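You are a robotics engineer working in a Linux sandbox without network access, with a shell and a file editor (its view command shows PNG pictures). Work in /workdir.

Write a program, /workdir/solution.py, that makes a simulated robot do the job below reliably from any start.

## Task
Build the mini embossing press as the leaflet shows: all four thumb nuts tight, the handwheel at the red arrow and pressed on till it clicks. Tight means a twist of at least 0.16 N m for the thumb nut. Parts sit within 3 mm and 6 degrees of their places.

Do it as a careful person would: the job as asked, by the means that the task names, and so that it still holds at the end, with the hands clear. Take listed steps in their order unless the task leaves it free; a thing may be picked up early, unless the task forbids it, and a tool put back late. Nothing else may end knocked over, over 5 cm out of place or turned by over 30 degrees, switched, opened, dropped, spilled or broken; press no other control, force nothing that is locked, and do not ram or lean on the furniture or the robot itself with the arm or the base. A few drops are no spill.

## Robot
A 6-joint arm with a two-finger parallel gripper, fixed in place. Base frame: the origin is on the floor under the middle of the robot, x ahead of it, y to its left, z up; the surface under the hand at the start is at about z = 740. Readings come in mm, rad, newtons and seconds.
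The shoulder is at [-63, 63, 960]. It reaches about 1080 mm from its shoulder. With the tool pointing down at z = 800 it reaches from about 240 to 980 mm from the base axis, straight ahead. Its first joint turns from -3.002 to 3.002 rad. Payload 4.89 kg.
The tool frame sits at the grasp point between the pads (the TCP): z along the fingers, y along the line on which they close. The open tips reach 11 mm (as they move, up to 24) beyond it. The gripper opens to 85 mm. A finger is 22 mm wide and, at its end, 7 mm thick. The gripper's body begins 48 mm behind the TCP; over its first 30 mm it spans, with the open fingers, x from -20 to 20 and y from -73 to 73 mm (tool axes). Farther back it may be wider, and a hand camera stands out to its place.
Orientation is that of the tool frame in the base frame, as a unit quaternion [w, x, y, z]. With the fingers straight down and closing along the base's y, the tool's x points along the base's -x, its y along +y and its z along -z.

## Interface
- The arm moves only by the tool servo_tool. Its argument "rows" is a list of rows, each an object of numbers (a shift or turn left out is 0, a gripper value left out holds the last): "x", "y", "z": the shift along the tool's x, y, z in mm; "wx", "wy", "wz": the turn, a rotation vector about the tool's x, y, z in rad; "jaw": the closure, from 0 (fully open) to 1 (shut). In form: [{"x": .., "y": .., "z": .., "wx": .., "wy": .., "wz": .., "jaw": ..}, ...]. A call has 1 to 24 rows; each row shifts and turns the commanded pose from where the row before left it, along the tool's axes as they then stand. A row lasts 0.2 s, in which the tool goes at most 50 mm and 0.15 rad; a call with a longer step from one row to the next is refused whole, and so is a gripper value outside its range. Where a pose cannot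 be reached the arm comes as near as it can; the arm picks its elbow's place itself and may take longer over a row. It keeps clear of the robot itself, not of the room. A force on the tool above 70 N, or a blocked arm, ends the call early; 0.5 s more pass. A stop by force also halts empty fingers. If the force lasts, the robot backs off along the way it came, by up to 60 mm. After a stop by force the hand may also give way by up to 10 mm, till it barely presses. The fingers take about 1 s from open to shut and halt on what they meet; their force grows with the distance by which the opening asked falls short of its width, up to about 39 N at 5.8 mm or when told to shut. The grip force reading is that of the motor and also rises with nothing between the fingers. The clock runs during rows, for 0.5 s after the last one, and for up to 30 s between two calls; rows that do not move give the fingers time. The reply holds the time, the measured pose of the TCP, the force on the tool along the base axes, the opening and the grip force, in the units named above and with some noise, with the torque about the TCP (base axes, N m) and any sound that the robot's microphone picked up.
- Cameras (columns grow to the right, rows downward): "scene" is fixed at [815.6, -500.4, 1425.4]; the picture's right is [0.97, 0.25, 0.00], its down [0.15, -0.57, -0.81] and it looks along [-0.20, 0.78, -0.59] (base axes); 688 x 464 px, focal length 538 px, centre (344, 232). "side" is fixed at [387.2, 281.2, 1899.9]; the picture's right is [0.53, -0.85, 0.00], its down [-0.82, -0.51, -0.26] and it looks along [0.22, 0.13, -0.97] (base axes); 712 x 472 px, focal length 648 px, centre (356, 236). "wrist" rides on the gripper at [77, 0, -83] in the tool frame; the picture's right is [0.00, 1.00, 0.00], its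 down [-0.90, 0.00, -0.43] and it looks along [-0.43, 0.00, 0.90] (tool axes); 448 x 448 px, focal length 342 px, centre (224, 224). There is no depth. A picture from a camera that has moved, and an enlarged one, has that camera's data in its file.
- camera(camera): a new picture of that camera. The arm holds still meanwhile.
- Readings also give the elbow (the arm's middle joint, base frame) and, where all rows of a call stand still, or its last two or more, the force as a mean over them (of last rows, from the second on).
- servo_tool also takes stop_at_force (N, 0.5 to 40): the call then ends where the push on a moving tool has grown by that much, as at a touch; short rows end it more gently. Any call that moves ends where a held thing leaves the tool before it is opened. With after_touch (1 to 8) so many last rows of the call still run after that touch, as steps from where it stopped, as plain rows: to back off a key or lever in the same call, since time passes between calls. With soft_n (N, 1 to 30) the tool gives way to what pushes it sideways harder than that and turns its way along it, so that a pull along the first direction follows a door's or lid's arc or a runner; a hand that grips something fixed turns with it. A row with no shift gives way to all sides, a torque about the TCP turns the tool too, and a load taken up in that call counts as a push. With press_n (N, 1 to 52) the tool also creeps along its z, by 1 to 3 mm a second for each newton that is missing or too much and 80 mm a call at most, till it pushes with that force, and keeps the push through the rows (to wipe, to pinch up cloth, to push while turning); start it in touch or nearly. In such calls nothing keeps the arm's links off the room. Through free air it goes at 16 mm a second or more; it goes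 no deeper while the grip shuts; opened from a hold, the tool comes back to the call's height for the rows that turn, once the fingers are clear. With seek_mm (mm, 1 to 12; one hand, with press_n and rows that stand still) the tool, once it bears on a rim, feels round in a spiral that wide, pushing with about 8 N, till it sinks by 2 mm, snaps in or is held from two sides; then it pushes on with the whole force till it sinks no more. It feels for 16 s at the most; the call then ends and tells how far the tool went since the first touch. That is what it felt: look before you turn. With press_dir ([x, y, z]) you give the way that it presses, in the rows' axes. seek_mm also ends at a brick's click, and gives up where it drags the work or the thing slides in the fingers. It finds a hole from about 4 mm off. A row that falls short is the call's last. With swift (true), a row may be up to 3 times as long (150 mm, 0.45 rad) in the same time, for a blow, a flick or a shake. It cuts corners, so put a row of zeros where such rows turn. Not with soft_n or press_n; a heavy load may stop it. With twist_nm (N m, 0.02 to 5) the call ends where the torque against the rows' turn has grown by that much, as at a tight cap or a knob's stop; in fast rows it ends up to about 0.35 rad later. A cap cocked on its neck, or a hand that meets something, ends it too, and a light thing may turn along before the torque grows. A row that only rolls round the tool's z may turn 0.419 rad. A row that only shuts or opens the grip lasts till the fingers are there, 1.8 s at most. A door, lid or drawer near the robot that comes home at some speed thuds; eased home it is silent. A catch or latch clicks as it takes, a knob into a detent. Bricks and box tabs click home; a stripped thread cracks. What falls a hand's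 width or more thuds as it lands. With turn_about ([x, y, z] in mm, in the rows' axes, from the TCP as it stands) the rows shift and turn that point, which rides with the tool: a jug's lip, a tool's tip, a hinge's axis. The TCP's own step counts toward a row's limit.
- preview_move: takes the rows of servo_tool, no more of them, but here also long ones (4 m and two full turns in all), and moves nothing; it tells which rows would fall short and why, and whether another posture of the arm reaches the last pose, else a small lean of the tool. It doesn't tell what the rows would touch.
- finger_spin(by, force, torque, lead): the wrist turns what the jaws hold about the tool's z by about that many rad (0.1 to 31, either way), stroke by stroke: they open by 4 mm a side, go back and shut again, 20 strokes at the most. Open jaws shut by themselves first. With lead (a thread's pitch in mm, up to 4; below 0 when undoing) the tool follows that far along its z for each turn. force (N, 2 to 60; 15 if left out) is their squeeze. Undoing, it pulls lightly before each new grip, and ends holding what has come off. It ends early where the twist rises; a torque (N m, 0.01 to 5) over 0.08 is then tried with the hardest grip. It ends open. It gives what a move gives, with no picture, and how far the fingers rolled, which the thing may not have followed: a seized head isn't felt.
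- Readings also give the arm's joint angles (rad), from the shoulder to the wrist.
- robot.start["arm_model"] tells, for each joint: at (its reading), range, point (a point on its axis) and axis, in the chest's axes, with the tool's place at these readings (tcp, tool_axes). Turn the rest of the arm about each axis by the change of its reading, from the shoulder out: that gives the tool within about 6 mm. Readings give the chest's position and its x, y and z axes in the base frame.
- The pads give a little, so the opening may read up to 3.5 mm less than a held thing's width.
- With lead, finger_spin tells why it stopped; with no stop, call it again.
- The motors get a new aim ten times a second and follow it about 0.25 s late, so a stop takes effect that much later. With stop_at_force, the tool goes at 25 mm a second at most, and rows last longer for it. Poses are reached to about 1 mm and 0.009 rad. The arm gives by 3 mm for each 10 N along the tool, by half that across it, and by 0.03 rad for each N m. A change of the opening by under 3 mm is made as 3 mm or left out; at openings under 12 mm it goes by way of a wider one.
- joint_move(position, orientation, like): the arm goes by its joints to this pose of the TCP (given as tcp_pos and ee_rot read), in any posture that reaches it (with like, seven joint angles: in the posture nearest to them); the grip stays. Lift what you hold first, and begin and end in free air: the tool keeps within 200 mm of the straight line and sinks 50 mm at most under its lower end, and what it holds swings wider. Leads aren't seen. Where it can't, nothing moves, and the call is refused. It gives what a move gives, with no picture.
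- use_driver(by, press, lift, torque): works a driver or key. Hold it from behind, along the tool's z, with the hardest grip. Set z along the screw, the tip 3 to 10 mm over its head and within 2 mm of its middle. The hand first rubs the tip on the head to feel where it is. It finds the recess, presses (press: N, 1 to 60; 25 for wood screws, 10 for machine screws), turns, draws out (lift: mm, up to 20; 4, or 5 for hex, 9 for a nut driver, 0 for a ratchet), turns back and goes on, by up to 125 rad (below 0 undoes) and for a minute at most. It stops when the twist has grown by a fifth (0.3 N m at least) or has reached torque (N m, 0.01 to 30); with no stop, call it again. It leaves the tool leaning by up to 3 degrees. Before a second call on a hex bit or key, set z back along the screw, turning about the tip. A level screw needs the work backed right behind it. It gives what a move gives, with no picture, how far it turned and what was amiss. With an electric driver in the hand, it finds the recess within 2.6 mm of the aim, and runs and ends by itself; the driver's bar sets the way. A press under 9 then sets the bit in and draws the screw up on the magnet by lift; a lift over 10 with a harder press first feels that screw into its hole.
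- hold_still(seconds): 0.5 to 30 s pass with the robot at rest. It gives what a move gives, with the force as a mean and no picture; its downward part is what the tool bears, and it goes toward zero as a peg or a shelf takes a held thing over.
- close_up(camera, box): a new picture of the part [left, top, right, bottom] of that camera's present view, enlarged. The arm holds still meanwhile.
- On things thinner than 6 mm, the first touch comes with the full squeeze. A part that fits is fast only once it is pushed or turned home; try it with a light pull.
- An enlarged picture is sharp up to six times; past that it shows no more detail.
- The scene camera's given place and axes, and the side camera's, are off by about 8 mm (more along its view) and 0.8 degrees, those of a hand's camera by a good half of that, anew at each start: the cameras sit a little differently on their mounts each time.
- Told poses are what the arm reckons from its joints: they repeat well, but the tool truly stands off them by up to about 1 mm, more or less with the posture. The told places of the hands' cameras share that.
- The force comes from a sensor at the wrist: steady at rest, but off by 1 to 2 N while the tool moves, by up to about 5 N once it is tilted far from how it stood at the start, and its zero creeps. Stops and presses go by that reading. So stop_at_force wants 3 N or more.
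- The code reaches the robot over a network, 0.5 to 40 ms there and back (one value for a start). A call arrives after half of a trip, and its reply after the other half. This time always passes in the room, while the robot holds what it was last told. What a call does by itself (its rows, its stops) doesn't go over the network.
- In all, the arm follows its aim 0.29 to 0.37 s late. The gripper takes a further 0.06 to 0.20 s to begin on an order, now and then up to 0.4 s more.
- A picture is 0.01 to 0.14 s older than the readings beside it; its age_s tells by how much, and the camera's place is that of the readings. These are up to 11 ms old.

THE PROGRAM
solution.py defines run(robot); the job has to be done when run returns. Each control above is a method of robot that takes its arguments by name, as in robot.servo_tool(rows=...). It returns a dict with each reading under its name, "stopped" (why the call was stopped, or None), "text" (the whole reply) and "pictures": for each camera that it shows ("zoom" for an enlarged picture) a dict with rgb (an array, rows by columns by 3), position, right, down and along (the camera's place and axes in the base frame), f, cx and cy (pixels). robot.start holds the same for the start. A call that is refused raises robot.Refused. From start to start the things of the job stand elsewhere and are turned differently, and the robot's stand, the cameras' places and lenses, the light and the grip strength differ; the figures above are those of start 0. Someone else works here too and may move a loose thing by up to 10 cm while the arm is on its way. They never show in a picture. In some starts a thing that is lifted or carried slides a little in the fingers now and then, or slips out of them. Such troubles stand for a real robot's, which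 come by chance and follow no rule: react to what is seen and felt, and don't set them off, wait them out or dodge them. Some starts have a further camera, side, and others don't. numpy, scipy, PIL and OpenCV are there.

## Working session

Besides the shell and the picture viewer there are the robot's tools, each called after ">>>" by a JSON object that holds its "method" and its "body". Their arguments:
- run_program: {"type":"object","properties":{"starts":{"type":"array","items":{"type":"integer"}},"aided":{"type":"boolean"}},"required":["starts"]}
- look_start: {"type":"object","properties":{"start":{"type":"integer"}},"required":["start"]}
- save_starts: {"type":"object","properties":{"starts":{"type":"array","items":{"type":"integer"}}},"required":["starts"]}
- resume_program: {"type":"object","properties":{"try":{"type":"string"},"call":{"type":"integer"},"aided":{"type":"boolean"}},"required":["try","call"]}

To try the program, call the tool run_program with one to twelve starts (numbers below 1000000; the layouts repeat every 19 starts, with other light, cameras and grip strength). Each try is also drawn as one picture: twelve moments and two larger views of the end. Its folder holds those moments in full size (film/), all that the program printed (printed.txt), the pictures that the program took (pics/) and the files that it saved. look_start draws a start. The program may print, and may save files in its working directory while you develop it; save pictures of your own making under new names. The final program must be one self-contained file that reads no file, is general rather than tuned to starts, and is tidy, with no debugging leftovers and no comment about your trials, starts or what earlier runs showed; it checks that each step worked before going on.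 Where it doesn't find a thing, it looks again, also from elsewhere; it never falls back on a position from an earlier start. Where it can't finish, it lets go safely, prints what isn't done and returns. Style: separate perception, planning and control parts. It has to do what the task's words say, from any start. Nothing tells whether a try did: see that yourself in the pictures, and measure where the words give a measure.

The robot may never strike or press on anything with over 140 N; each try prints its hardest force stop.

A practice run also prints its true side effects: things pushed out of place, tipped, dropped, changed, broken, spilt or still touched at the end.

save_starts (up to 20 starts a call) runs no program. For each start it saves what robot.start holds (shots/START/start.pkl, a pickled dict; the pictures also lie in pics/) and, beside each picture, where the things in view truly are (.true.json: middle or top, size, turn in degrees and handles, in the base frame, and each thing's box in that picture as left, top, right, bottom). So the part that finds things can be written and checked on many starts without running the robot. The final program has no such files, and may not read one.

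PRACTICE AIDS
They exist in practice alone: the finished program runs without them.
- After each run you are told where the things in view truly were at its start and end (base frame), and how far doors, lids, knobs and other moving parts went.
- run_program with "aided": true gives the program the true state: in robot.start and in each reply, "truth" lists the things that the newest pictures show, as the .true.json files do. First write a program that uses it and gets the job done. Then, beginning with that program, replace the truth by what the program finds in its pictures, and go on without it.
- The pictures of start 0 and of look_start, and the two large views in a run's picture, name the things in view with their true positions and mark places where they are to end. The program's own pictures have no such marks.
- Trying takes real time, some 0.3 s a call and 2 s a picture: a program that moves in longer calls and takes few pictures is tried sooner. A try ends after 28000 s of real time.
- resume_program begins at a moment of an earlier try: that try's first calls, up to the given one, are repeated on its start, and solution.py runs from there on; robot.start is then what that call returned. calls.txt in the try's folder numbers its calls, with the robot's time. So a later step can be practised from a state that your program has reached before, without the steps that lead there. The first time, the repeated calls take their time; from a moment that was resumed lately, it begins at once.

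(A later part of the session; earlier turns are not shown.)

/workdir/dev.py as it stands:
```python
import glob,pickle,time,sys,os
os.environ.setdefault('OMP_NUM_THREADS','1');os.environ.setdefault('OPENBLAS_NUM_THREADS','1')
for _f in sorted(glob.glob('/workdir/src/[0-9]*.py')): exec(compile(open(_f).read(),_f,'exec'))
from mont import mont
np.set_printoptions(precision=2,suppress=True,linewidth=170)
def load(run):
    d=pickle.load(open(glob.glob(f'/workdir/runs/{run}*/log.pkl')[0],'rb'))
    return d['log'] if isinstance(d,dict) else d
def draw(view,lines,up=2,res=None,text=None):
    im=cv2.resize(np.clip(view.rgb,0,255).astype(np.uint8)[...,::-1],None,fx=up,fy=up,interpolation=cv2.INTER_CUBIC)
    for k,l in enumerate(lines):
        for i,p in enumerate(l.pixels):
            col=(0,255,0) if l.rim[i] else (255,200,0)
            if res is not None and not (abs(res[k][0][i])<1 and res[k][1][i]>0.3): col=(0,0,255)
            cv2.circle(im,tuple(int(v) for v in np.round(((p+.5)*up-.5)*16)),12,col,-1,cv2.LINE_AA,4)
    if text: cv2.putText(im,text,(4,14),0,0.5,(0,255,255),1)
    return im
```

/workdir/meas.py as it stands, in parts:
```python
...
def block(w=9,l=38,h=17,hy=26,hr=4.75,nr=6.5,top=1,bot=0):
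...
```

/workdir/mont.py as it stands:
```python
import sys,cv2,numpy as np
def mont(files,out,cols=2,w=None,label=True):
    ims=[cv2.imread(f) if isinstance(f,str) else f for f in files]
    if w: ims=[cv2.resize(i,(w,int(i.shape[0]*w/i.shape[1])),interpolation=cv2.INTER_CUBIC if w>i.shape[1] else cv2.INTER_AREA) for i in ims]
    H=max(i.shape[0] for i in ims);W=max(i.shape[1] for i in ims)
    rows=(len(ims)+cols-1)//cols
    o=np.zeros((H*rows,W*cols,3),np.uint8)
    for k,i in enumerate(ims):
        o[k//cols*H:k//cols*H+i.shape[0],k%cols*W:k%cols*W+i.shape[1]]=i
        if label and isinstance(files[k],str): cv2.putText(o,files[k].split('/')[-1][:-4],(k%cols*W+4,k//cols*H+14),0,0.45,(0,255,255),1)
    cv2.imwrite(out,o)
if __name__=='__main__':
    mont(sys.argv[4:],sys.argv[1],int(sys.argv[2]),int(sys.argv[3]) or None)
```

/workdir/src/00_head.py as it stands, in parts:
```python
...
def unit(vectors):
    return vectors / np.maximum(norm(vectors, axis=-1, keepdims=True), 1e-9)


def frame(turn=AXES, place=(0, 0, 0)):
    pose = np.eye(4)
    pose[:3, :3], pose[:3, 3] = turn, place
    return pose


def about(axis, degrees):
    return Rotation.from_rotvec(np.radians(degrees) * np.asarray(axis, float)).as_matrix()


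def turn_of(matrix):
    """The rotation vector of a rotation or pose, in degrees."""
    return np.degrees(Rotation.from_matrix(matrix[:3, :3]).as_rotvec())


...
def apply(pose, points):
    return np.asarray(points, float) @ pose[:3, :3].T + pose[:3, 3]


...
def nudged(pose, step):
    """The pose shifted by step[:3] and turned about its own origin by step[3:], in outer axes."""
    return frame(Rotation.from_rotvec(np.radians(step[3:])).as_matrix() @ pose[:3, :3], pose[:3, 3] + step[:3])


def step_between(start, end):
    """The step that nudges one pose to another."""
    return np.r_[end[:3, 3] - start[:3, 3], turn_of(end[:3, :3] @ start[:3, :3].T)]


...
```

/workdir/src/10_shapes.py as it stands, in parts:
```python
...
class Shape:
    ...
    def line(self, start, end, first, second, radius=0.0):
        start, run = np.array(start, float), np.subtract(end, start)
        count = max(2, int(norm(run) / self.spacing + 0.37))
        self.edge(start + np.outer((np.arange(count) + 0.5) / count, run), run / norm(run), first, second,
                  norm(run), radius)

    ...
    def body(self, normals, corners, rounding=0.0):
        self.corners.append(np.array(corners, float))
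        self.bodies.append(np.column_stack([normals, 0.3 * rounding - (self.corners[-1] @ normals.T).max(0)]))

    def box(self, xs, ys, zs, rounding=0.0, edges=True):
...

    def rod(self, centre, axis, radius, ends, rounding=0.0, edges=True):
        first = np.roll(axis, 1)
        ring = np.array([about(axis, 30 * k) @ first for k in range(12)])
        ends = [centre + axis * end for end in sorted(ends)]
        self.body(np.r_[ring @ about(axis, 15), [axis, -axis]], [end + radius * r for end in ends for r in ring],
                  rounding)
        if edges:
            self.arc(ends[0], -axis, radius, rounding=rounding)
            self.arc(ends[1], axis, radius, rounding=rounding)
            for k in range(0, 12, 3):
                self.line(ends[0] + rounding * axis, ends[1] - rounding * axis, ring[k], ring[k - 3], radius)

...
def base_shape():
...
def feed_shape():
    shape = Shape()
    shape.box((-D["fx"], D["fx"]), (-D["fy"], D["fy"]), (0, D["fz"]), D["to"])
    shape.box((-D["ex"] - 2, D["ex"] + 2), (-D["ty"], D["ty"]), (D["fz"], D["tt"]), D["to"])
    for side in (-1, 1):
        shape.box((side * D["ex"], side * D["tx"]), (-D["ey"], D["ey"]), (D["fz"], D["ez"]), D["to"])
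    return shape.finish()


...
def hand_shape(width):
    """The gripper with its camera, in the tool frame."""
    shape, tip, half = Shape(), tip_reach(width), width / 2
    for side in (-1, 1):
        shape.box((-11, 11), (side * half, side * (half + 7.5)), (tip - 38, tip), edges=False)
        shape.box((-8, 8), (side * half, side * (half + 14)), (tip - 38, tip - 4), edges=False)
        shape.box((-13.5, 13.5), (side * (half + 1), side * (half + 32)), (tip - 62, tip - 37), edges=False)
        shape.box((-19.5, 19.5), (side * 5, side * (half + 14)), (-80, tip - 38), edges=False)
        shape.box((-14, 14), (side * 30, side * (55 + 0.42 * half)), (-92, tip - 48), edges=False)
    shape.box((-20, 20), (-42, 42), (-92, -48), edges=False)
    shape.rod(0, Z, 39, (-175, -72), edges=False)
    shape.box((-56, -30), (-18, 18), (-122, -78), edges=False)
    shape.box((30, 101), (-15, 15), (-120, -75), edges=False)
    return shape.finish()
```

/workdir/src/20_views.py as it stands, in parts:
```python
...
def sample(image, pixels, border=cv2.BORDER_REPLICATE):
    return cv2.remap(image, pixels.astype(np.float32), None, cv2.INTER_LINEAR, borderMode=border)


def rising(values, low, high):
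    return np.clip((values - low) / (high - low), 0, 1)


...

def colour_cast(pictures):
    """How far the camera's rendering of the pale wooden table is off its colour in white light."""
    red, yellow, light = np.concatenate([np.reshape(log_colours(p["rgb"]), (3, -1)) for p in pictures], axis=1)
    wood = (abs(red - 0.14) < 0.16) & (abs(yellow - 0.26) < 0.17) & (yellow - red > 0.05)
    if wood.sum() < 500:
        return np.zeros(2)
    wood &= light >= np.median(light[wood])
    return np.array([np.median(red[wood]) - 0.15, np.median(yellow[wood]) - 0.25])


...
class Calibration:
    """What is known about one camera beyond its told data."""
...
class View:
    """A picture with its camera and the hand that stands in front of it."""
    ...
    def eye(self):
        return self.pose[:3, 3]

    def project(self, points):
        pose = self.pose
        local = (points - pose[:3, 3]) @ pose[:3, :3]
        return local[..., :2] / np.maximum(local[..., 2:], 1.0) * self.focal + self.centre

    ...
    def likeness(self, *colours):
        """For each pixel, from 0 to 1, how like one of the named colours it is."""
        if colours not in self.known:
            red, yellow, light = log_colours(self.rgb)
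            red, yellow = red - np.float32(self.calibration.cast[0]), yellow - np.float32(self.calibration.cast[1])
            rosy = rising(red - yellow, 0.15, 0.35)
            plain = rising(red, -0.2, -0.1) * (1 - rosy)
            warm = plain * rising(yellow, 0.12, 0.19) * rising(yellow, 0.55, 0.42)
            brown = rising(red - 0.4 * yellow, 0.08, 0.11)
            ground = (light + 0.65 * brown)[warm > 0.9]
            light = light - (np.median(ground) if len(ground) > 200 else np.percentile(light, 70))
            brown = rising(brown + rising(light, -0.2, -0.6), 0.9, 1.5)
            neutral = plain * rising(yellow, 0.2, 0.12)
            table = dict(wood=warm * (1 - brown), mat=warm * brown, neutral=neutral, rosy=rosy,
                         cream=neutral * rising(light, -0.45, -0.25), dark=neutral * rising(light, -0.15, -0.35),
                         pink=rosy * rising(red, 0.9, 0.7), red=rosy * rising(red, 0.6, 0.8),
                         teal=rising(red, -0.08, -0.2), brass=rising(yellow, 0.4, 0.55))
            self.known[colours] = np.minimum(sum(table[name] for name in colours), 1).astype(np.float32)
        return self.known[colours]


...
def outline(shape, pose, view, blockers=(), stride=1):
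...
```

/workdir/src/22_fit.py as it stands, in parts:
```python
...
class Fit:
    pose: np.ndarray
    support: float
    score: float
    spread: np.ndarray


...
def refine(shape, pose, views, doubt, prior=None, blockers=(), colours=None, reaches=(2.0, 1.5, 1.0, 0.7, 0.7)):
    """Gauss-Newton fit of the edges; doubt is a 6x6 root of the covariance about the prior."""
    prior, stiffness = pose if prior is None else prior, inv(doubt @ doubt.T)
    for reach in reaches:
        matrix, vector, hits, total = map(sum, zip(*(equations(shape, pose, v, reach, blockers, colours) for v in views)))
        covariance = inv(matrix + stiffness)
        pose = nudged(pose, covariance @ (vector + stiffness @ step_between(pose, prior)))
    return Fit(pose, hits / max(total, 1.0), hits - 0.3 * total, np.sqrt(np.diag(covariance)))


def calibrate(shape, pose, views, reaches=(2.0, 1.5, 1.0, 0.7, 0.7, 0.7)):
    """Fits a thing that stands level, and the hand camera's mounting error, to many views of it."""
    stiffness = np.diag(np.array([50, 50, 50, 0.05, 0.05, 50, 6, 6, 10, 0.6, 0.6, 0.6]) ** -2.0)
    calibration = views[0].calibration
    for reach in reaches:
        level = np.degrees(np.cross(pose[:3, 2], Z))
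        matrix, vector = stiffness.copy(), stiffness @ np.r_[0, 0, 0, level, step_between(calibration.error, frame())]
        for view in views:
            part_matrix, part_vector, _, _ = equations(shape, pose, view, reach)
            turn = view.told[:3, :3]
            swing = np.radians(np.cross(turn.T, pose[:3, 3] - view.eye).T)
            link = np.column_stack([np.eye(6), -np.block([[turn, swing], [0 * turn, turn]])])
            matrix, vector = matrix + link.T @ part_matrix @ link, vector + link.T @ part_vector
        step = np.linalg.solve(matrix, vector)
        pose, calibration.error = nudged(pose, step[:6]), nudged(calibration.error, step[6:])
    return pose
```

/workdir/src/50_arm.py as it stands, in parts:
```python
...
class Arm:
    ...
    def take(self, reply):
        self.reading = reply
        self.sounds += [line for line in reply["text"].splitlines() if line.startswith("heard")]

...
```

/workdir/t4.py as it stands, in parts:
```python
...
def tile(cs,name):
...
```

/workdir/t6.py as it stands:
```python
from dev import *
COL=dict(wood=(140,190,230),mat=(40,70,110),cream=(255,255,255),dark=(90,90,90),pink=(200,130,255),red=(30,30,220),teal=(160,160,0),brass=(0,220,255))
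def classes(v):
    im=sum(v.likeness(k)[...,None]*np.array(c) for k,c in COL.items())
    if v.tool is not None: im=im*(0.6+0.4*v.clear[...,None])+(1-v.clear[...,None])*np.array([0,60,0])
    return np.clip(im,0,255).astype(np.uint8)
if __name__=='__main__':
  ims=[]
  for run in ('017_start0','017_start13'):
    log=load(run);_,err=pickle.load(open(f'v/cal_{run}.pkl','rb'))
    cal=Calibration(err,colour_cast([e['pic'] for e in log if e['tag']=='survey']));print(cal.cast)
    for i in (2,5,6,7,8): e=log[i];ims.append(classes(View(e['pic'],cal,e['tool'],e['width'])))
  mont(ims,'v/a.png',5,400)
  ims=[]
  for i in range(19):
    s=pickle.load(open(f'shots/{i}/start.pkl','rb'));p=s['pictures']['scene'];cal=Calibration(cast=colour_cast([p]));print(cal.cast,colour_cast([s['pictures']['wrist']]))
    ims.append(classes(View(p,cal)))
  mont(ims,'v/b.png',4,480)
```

View /workdir/v/a.png

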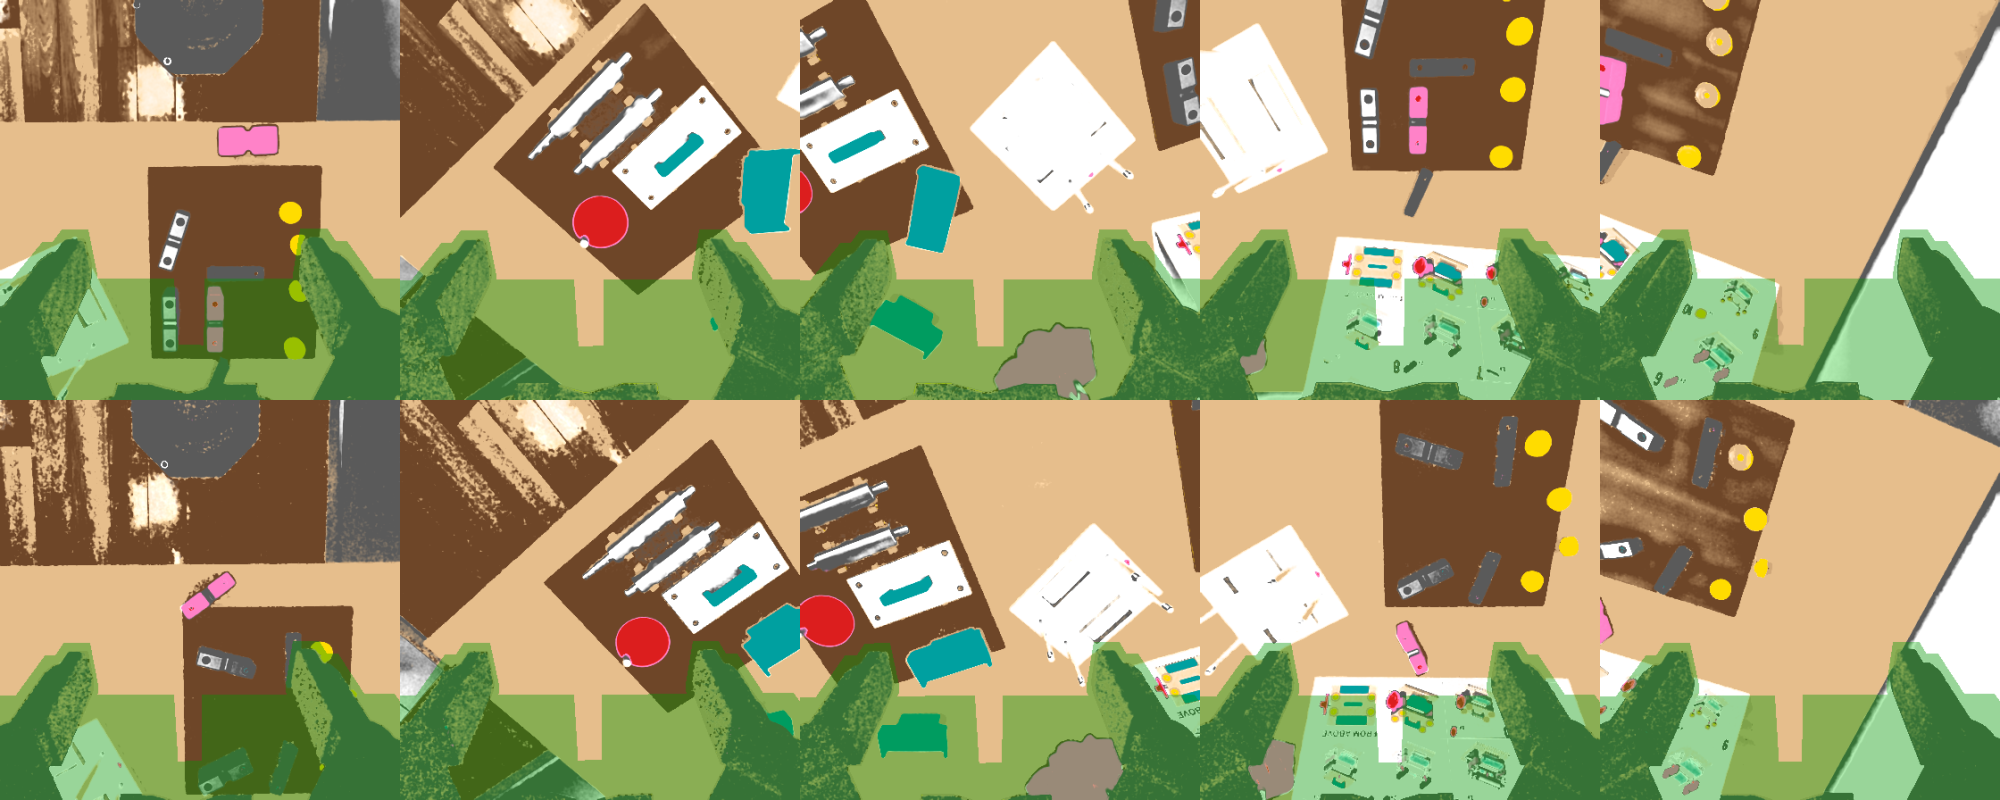

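View /workdir/v/b.png

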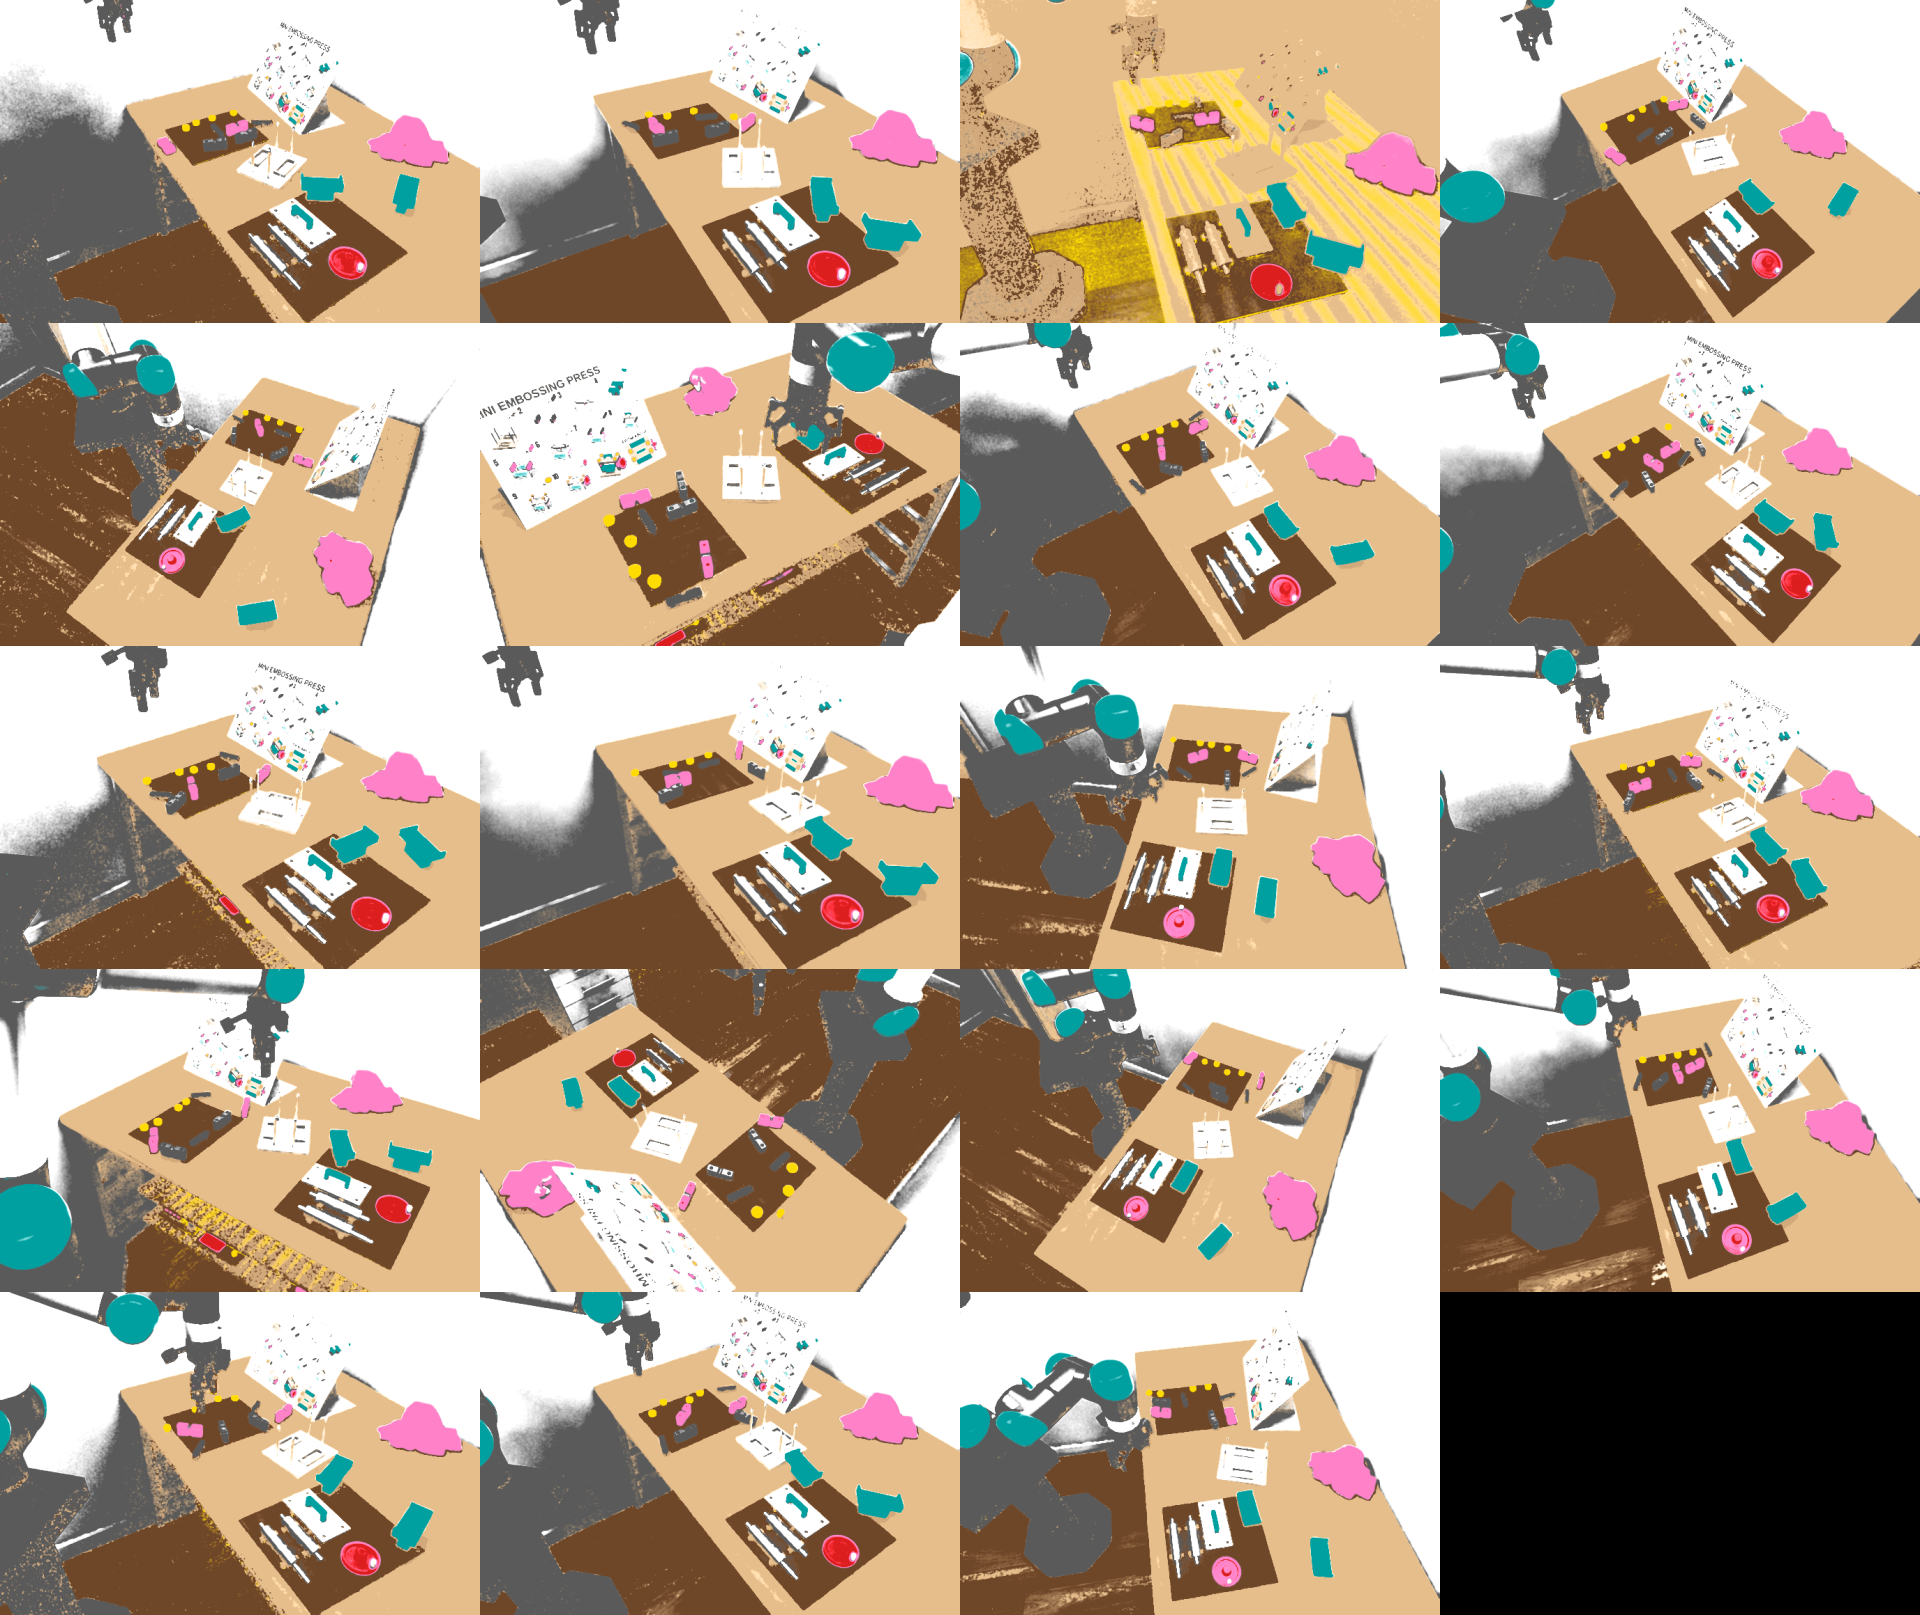

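```bash
cd /workdir && python - <<'E'
s=open('src/20_views.py').read()
a=s.index('    wood = (abs(red - 0.14)');b=s.index('    return np.array([np.median(red[wood])')
s=s[:a]+'''    wood = (abs(red - 0.15) < 0.2) & (yellow < 0.55) & (light > 4)
    wood &= abs(yellow - np.percentile(yellow[wood], 88) + 0.03) < 0.075
    wood &= light >= np.percentile(light[wood], 55)
'''+s[b:]
s=s.replace('''            plain = rising(red, -0.2, -0.1) * (1 - rosy)
            warm = plain * rising(yellow, 0.12, 0.19) * rising(yellow, 0.55, 0.42)
''','''            brass = rising(yellow - red, 0.2, 0.3) * rising(yellow, 0.2, 0.3)
            plain = rising(red, -0.2, -0.1) * (1 - rosy) * (1 - brass)
            warm = plain * rising(yellow, 0.12, 0.19)
''').replace("brass=rising(yellow, 0.4, 0.55))","brass=brass)")
open('src/20_views.py','w').write(s)
s=open('src/10_shapes.py').read()
s=s.replace('''    def rod(self, centre''','''    def bar(self, half, section):
        """A body without edges that reaches this far either way along x, with this convex section in y and z."""
        section = cv2.convexHull(np.array(section, np.float32))[:, 0]
        sides = unit(section - np.roll(section, 1, axis=0))
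        normals = np.column_stack([np.zeros(len(sides)), sides[:, 1], -sides[:, 0]])
        self.body(np.r_[normals, [X, -X]], [(x, y, z) for x in (-half, half) for y, z in section])

    def rod(self, centre''')
a=s.index('    for side in (-1, 1):\n        shape.box((-11, 11)');b=s.index('    shape.box((-20, 20), (-42, 42)')
s=s[:a]+'''    widest = 61 + 0.28 * half
    for side in ([1, 1], [-1, 1]):
        shape.bar(11, np.multiply(side, [(half, tip), (half + 7, tip), (half + 8, tip - 38), (half, tip - 38)]))
        shape.bar(8, np.multiply(side, [(half + 6, tip - 3), (half + 14, tip - 7), (half + 15, tip - 38), (half + 6, tip - 38)]))
        shape.bar(13.5, np.multiply(side, [(half + 1, tip - 36), (half + 17, tip - 36), (half + 32, tip - 54),
                                           (widest, -72), (widest, -98), (30, -98), (half + 1, tip - 54)]))
        shape.bar(19.5, np.multiply(side, [(half + 2, tip - 47), (half + 8, tip - 44), (half + 15, tip - 50), (21, -88), (7, -82)]))
'''+s[b:]
open('src/10_shapes.py','w').write(s)
s=open('src/22_fit.py').read()
a=s.index('def calibrate')
s=s[:a]+'''class Relief:
    """How strongly edges of each direction, with a thing's colour on their inner side, show around a place."""

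    TURNS = 16

    def __init__(self, view, centre, radius, colours, detail=1.2):
        self.view, self.maps = view, {}
        scale = view.scale(centre)
        self.zoom = min(1.0, detail / scale)
        middle = view.project(centre)
        self.corner = np.clip(middle - 1.3 * scale * radius, 0, view.size - 16).astype(int)
        end = np.clip(middle + 1.3 * scale * radius, self.corner + 16, view.size).astype(int)
        self.scale = scale * self.zoom

        def cut(image):
            image = image[self.corner[1]:end[1], self.corner[0]:end[0]]
            return cv2.resize(image, None, fx=self.zoom, fy=self.zoom, interpolation=cv2.INTER_AREA)

        image = cv2.GaussianBlur(np.log(cut(view.rgb) + 25), (0, 0), 0.6)
        dx, dy = cv2.Sobel(image, -1, 1, 0, scale=1 / 8), cv2.Sobel(image, -1, 0, 1, scale=1 / 8)
        xx, yy, xy = (dx * dx).sum(2), (dy * dy).sum(2), (dx * dy).sum(2)
        power, angle = xx + yy, 0.5 * np.arctan2(2 * xy, xx - yy)
        normal = np.dstack([np.cos(angle), np.sin(angle)])
        grid = np.dstack(np.mgrid[:len(power), :power.shape[1]][::-1])
        ridge = (power >= sample(power, grid + normal)) & (power > sample(power, grid - normal))
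        clarity = ridge * power / (power + 0.03 ** 2 + 4 * np.percentile(power, 30)) * cut(view.clear)
        gate = cut(view.likeness(*colours))
        turns = (np.arange(self.TURNS) * 2 * np.pi / self.TURNS).astype(np.float32)
        facing = np.cos(angle[..., None] - turns)
        gates = [(clarity * (0.1 + 0.9 * sample(gate, grid - side * normal)))[..., None] for side in (1.8, -1.8)]
        self.sharp = (np.square(np.square(np.square(facing))) * np.where(facing > 0, *gates)).astype(np.float32)

    def rate(self, line, pose, poses, blur):
        """For each of the poses, the length of the outline (taken at pose) that lies on edges, less a toll."""
        if blur not in self.maps:
            sigma = max(blur * self.scale, 0.8)
            spread = np.minimum(cv2.GaussianBlur(self.sharp, (0, 0), sigma) * (2.4 * sigma), 1)
            self.maps[blur] = np.pad(spread, ((1, 1), (1, 1), (0, 0)), constant_values=0.15)
        maps = self.maps[blur]
        local = np.column_stack([apply(inv(pose), line.points), np.ones(len(line.points))]).astype(np.float32)
        seen = ((inv(self.view.pose) @ poses)[:, :3].reshape(-1, 4).astype(np.float32) @ local.T).reshape(len(poses), 3, -1)
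        factor = np.float32(self.view.focal * self.zoom) / np.maximum(seen[:, 2], 1)
        offset = ((self.view.centre + 0.5 - self.corner) * self.zoom + 1).astype(np.float32)
        column, row = (np.clip(seen[:, k] * factor + offset[k], 0, maps.shape[1 - k] - 1).astype(np.int32) for k in (0, 1))
        turn = np.round(np.arctan2(line.normals[:, 1], line.normals[:, 0]) * self.TURNS / (2 * np.pi)).astype(np.int32)
        hits = maps.ravel().take((row * maps.shape[1] + column) * self.TURNS + turn % self.TURNS)
        return (hits - 0.25) @ line.weights.astype(np.float32)


def nudged_many(pose, steps):
    poses = np.tile(pose, (len(steps), 1, 1))
    poses[:, :3, :3] = Rotation.from_rotvec(np.radians(steps[:, 3:])).as_matrix() @ pose[:3, :3]
    poses[:, :3, 3] += steps[:, :3]
    return poses


def search(shape, pose, reliefs, doubt, blockers=(), blurs=(3.0, 1.5, 0.8)):
    """Narrows a cloud of poses, drawn from the doubt, down to the one that suits the edges best."""
    random = np.random.default_rng(0)
    prior, mean, root, whiten = pose, np.zeros(6), doubt, inv(doubt)
    stride = 1 + len(shape.samples) // 450
    for blur in blurs:
        lines = [outline(shape, pose, relief.view, blockers, stride) for relief in reliefs]
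        toll = 0.006 * sum(line.weights.sum() for line in lines)
        for _ in range(3):
            steps = mean + random.standard_normal((300, 6)) @ root.T
            poses = nudged_many(prior, steps)
            scores = sum(relief.rate(line, pose, poses, blur) for relief, line in zip(reliefs, lines) if len(line.points))
            best = steps[np.argsort(toll * np.square(steps @ whiten.T).sum(1) - scores)[:24]]
            mean = best[:10].mean(0)
            root = np.linalg.cholesky(np.cov(best.T) + 0.25 * root @ root.T)
        pose = nudged(prior, mean)
    return pose


def calibrate(sightings, calibration):
    """Finds the hand camera's mounting error from fits of one level thing in many views; returns the thing's pose."""
    local = [inv(view.pose) @ fit.pose for view, fit in sightings]
    pose = sightings[0][1].pose
    stiffness = np.diag(np.array([99, 99, 99, 0.05, 0.05, 99, 6, 6, 10, 0.6, 0.6, 0.6]) ** -2.0)
    for tolerance in (999, 999, 30, 10, 5, 5, 5):
        level = np.degrees(np.cross(pose[:3, 2], Z))
        matrix, vector = stiffness.copy(), stiffness @ np.r_[0, 0, 0, level, step_between(calibration.error, frame())]
        for (view, fit), seen in zip(sightings, local):
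            miss, weight = step_between(pose, view.pose @ seen), inv(fit.covariance)
            weight = weight / (1 + miss @ weight @ miss / tolerance ** 2)
            turn = view.told[:3, :3]
            swing = np.radians(np.cross(turn.T, pose[:3, 3] - view.eye).T)
            link = np.column_stack([np.eye(6), -np.block([[turn, swing], [0 * turn, turn]])])
            matrix, vector = matrix + link.T @ weight @ link, vector + link.T @ weight @ miss
        step = np.linalg.solve(matrix, vector)
        pose, calibration.error = nudged(pose, step[:6]), nudged(calibration.error, step[6:])
    return pose
'''
s=s.replace('    spread: np.ndarray','    covariance: np.ndarray').replace('np.sqrt(np.diag(covariance)))','covariance)')
open('src/22_fit.py','w').write(s)
E
cat > t7.py <<'E'
from t6 import *
log=load('017_start0');pose,err=pickle.load(open('v/cal_017_start0.pkl','rb'))
cal=Calibration(cast=colour_cast([e['pic'] for e in log if e['tag']=='survey']))
sh=base_shape();S=[]
rng=np.random.default_rng(1)
for e in [e for e in log if e['tag'] in('cal0z','cal1z','cal2z')][1:]:
    v=View(e['pic'],cal,e['tool'],e['width']);t0=time.time()
    p0=nudged(pose,rng.standard_normal(6)*[4,4,4,0,0,2])
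    r=Relief(v,p0[:3,3]+40*Z,150,('neutral',));t1=time.time()
    p=search(sh,p0,[r],np.diag([9,9,9,1,1,3.]));t2=time.time()
    f=refine(sh,p,[v],np.diag([9,9,9,2,2,3.]),colours=('neutral',));t3=time.time()
    print(np.array([t1-t0,t2-t1,t3-t2]),step_between(p0,p),step_between(p,f.pose),round(f.support,2));S.append((v,f))
p=calibrate(S,cal);print(p[:3,3],turn_of(p),step_between(frame(),cal.error),step_between(frame(),err))
ims=[]
for run,idx in (('017_start0',None),('007',0),('010',0),('012',0),('013',0),('015',0)):
    L=load(run);ws={}
    for e in L:
        if e['pic']['f']<343 and 'width' in e: ws[round(e['width']/6)]=e
    for e in ws.values():
        tool=e['tool'] if 'tool' in e else None
        print(run,e.keys(),e['width'])
        break
E
python t7.py
```

```text
[0.03 0.07 0.04] [ -4.27  -0.73 -10.45   0.31  -0.21  -0.49] [-0.1   0.    0.11  0.09 -0.02  0.07] 0.88
[0.02 0.06 0.04] [ -0.98  -4.85 -10.45   0.39   0.29  -0.57] [-0.12 -0.14  0.25 -0.1   0.11 -0.06] 0.88
[0.02 0.05 0.04] [ 5.06 -2.48 -7.39 -0.23  0.3   1.17] [ 0.   -0.19  0.58 -0.09  0.03  0.05] 0.85
[0.02 0.05 0.04] [ 6.55  2.81 -9.07 -0.38 -0.3  -1.56] [-0.02 -0.05  0.03  0.01  0.03  0.08] 0.88
[0.02 0.05 0.04] [14.92  8.55 -8.75 -0.27 -0.24 -0.07] [ 0.08 -0.04  0.47 -0.09 -0.01  0.04] 0.89
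[0.02 0.05 0.04] [-6.67  0.63 -7.82 -0.25  0.33 -1.09] [ 0.02 -0.18  0.4  -0.1  -0.03  0.11] 0.88
[0.02 0.05 0.04] [-1.38  4.67 -9.79  0.28  0.41  1.7 ] [-0.08 -0.05  0.2   0.03 -0.04  0.05] 0.9
[0.02 0.06 0.04] [-2.32  7.55 -9.23  0.48 -0.23  1.26] [-0.01 -0.03  0.4  -0.03  0.02  0.09] 0.89
[0.03 0.05 0.03] [  1.12  -0.68 -10.51  -0.06  -0.43   1.3 ] [ 0.07  0.03  0.14 -0.1  -0.06  0.04] 0.88
[0.02 0.04 0.03] [ -2.9    4.06 -12.96  -0.18   0.31   1.06] [ 0.34  0.18 -0.29  0.06 -0.05  0.1 ] 0.79
[0.02 0.05 0.03] [-0.73 -1.01 -5.87  0.3   0.06  1.35] [-0.03  0.06  0.03  0.01 -0.01  0.11] 0.8
[0.02 0.03 0.03] [-7.33  3.02  0.13  0.56 -0.1   0.71] [-0.03 -0.09  0.04  0.03  0.05  0.03] 0.89
[0.02 0.03 0.03] [  6.53 -10.67  -7.05  -0.48   0.48   3.05] [ 0.03 -0.04  0.   -0.03 -0.02  0.05] 0.89
[0.02 0.04 0.04] [  1.58   1.51 -12.8   -0.36  -0.08   2.87] [-0.19  0.13 -0.17  0.02  0.06  0.07] 0.79
[0.03 0.05 0.04] [-5.53 -4.69 -6.32  0.09  0.44 -0.46] [-0.03 -0.05  0.32 -0.   -0.07  0.01] 0.83
[682.83 397.55 739.19] [-0.01 -0.1  69.22] [ 3.85  5.96 -6.51 -0.26 -0.57  0.29] [ 3.68  6.   -6.59 -0.26 -0.53  0.22]
017_start0 dict_keys(['tag', 'pic', 'tool', 'width', 'truth']) 85.2
```

```bash
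cd /workdir && python - <<'E'
import cv2
from mont import mont
ims=[]
for i,box in ((0,(330,10,520,210)),(5,(0,30,290,310)),(4,(420,70,610,290)),(18,(390,10,540,210))):
    im=cv2.imread(f'shots/{i}/pics/000_scene.png');x0,y0,x1,y1=box
    c=cv2.resize(im[y0:y1,x0:x1],None,fx=3,fy=3,interpolation=cv2.INTER_CUBIC)
    for x in range(-(-x0//20)*20,x1,20): cv2.line(c,((x-x0)*3,0),((x-x0)*3,8),(0,0,255));cv2.putText(c,str(x),((x-x0)*3-10,20),0,.35,(0,0,255))
    for y in range(-(-y0//20)*20,y1,20): cv2.line(c,(0,(y-y0)*3),(8,(y-y0)*3),(0,0,255));cv2.putText(c,str(y),(10,(y-y0)*3+4),0,.35,(0,0,255))
    ims.append(c)
mont(ims,'v/a.png',2)
E
```

```text
(no output)
```

View /workdir/v/a.png

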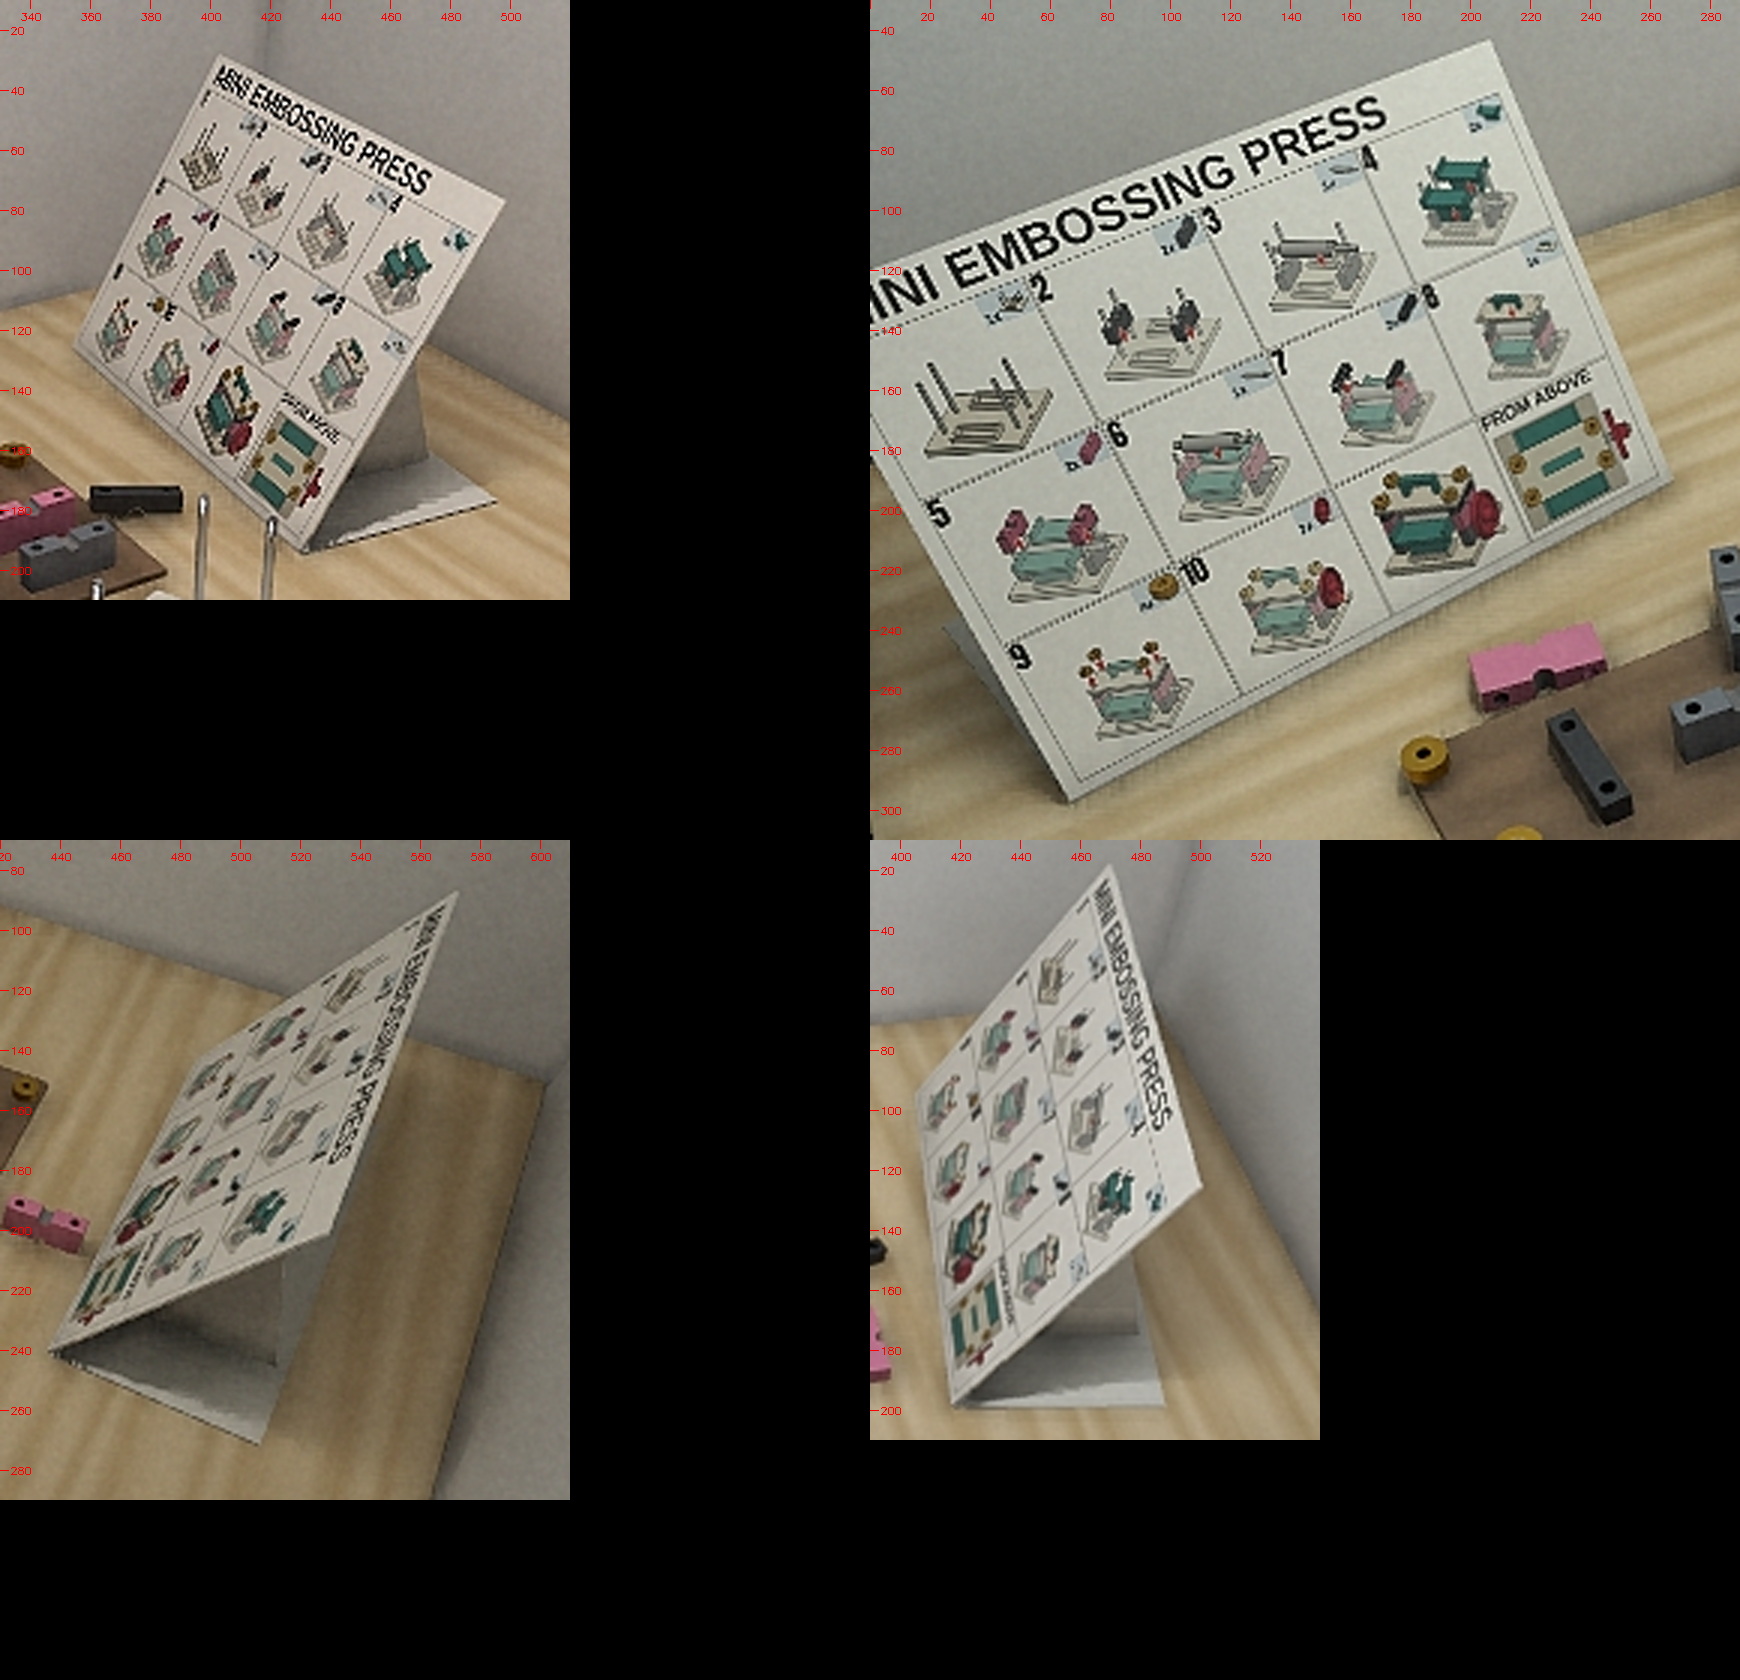

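```bash
cd /workdir && cat > t8.py <<'E'
from dev import *
from scipy.optimize import least_squares
C={0:((330,10),(0,0),[(73,347),(303,552),(220,54),(505,201),(497,502)]),4:((420,70),(0,840),[(198,1060),(49,1351),(458,891),(329,1235),(259,1443)]),18:((390,10),(870,840),[(916,1093),(951,1405),(1111,863),(1203,1187),(1165,1406)]),5:((0,30),(870,0),[(1070,801),(1673,481),None,(1492,39),None])}
for i,(o,t,px) in C.items():
    v=View(pickle.load(open(f'shots/{i}/start.pkl','rb'))['pictures']['scene'],Calibration())
    ok=[k for k,p in enumerate(px) if p];uv=np.array([(np.subtract(px[k],t)+.5)/3-.5+o for k in ok])
    def res(x):
        w,d,h,d2=x[3:];P=np.array([(0,w/2,0),(0,-w/2,0),(d,w/2,h),(d,-w/2,h),(d2,-w/2,0)])[ok]
        return np.r_[(v.project(apply(frame(about(Z,x[2]),[x[0],x[1],740]),P))-uv).ravel(),1e-3*(d2-d)]
    r=least_squares(res,[550,800,45,400,130,280,130]);print(i,r.x,np.hypot(*r.x[4:6]),np.degrees(np.arctan2(*r.x[4:6])),r.cost)
E
python t8.py
```

```text
0 [616.08 766.16  39.19 416.1  144.34 263.15 190.35] 300.14172791946663 28.745476573273613 0.2269436540858693
4 [437.54 796.97  45.35 442.26 154.88 267.89 196.65] 309.4442161561607 30.034187240781982 0.2347355174168191
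18 [527.87 817.4   36.47 423.3  151.8  264.48 193.54] 304.94439981434545 29.854074302834118 0.5156606430980966
5 [437.64 841.91  55.43 429.32 152.89 266.99 152.89] 307.6699823192773 29.79765158209178 1.1213436886663221e-24
```

```bash
cd /workdir && df -h . | tail -1; ls old; grep -n -i "table" old/*.py | head -30; cat v/truth.txt | grep -i "wheel\|base\|feed" | head -80
```

```text
/dev/vda        252G  2.4G   79G   3% /
handgrid.py
m1.py
m2.py
old/m1.py:23: item(table,T_(Rz(-170),(833,290,748)),G('tablez'),dof=P2),
    feed table     [833, 290, 779] -170 0 [748, 809] 
    feed table     [1047, 320, 771] -102 0 [740, 801] 
    press base     [682, 397, 801] 69 0 [740, 861] 
    feed table     [871, 358, 779] 102 0 [748, 809] 
    feed table     [1010, 289, 778] 16 13 [735, 821] 
    press base     [670, 483, 801] -74 0 [740, 861] 
    feed table     [891, 198, 779] -45 0 [748, 809] 
    feed table     [1026, 112, 779] -172 0 [748, 809] 
    press base     [758, 346, 801] -119 0 [740, 861] 
    feed table     [736, 265, 779] -45 0 [748, 809] 
    feed table     [1001, 309, 771] -119 0 [740, 801] 
    press base     [571, 442, 801] 27 0 [740, 861] 
    feed table     [665, 328, 779] 101 0 [748, 809] 
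    feed table     [965, 316, 771] 83 0 [740, 801] 
    press base     [499, 425, 801] -44 0 [740, 861] 
    feed table     [749, 323, 779] 48 0 [748, 809] 
    feed table     [911, 333, 771] -141 0 [740, 801] 
    press base     [561, 458, 801] 12 0 [740, 861] 
    feed table     [849, 253, 779] -49 0 [748, 809] 
    feed table     [1051, 193, 771] -157 0 [740, 801] 
    press base     [714, 414, 801] -52 0 [740, 861] 
    feed table     [853, 310, 779] -43 0 [748, 809] 
    feed table     [995, 271, 775] 87 8 [737, 814] 
    press base     [759, 468, 801] 46 0 [740, 861] 
    feed table     [862, 281, 779] -143 0 [748, 809] 
    feed table     [1024, 300, 771] 115 0 [740, 801] 
    press base     [661, 443, 801] -16 0 [740, 861] 
    feed table     [869, 413, 779] -45 0 [748, 809] 
    feed table     [1033, 320, 777] -157 11 [735, 819] 
    press base     [762, 565, 801] -40 0 [740, 861] 
    feed table     [799, 269, 779] -49 0 [748, 809] 
    feed table     [944, 310, 771] -51 0 [740, 801] 
    press base     [631, 413, 801] -130 0 [740, 861] 
    feed table     [891, 340, 779] -45 0 [748, 809] 
    feed table     [1011, 246, 779] 120 0 [748, 809] 
    press base     [764, 472, 801] -130 0 [740, 861] 
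    feed table     [731, 369, 779] -101 0 [748, 809] 
    feed table     [901, 309, 771] -31 0 [740, 801] 
    press base     [607, 500, 801] 71 0 [740, 861] 
    feed table     [891, 339, 779] -45 0 [748, 809] 
    feed table     [1067, 343, 771] -65 0 [740, 801] 
    press base     [746, 488, 801] 163 0 [740, 861] 
    feed table     [750, 269, 779] -45 0 [748, 809] 
    feed table     [984, 299, 771] -64 0 [740, 801] 
    press base     [613, 419, 801] -14 0 [740, 861] 
    feed table     [794, 333, 779] -46 0 [748, 809] 
    feed table     [980, 249, 776] 58 10 [736, 816] 
    press base     [688, 474, 801] -42 0 [740, 861] 
    feed table     [772, 306, 779] -114 0 [748, 809] 
    feed table     [949, 165, 779] -114 0 [748, 809] 
    press base     [671, 423, 801] -125 0 [740, 861] 
    feed table     [803, 271, 779] -53 0 [748, 809] 
    feed table     [991, 185, 775] -1 10 [736, 815] 
    press base     [706, 397, 801] -44 0 [740, 861] 
    feed table     [820, 339, 779] -45 0 [748, 809] 
    feed table     [1068, 331, 771] 120 0 [740, 801] 
    press base     [711, 494, 801] -154 0 [740, 861] 
```

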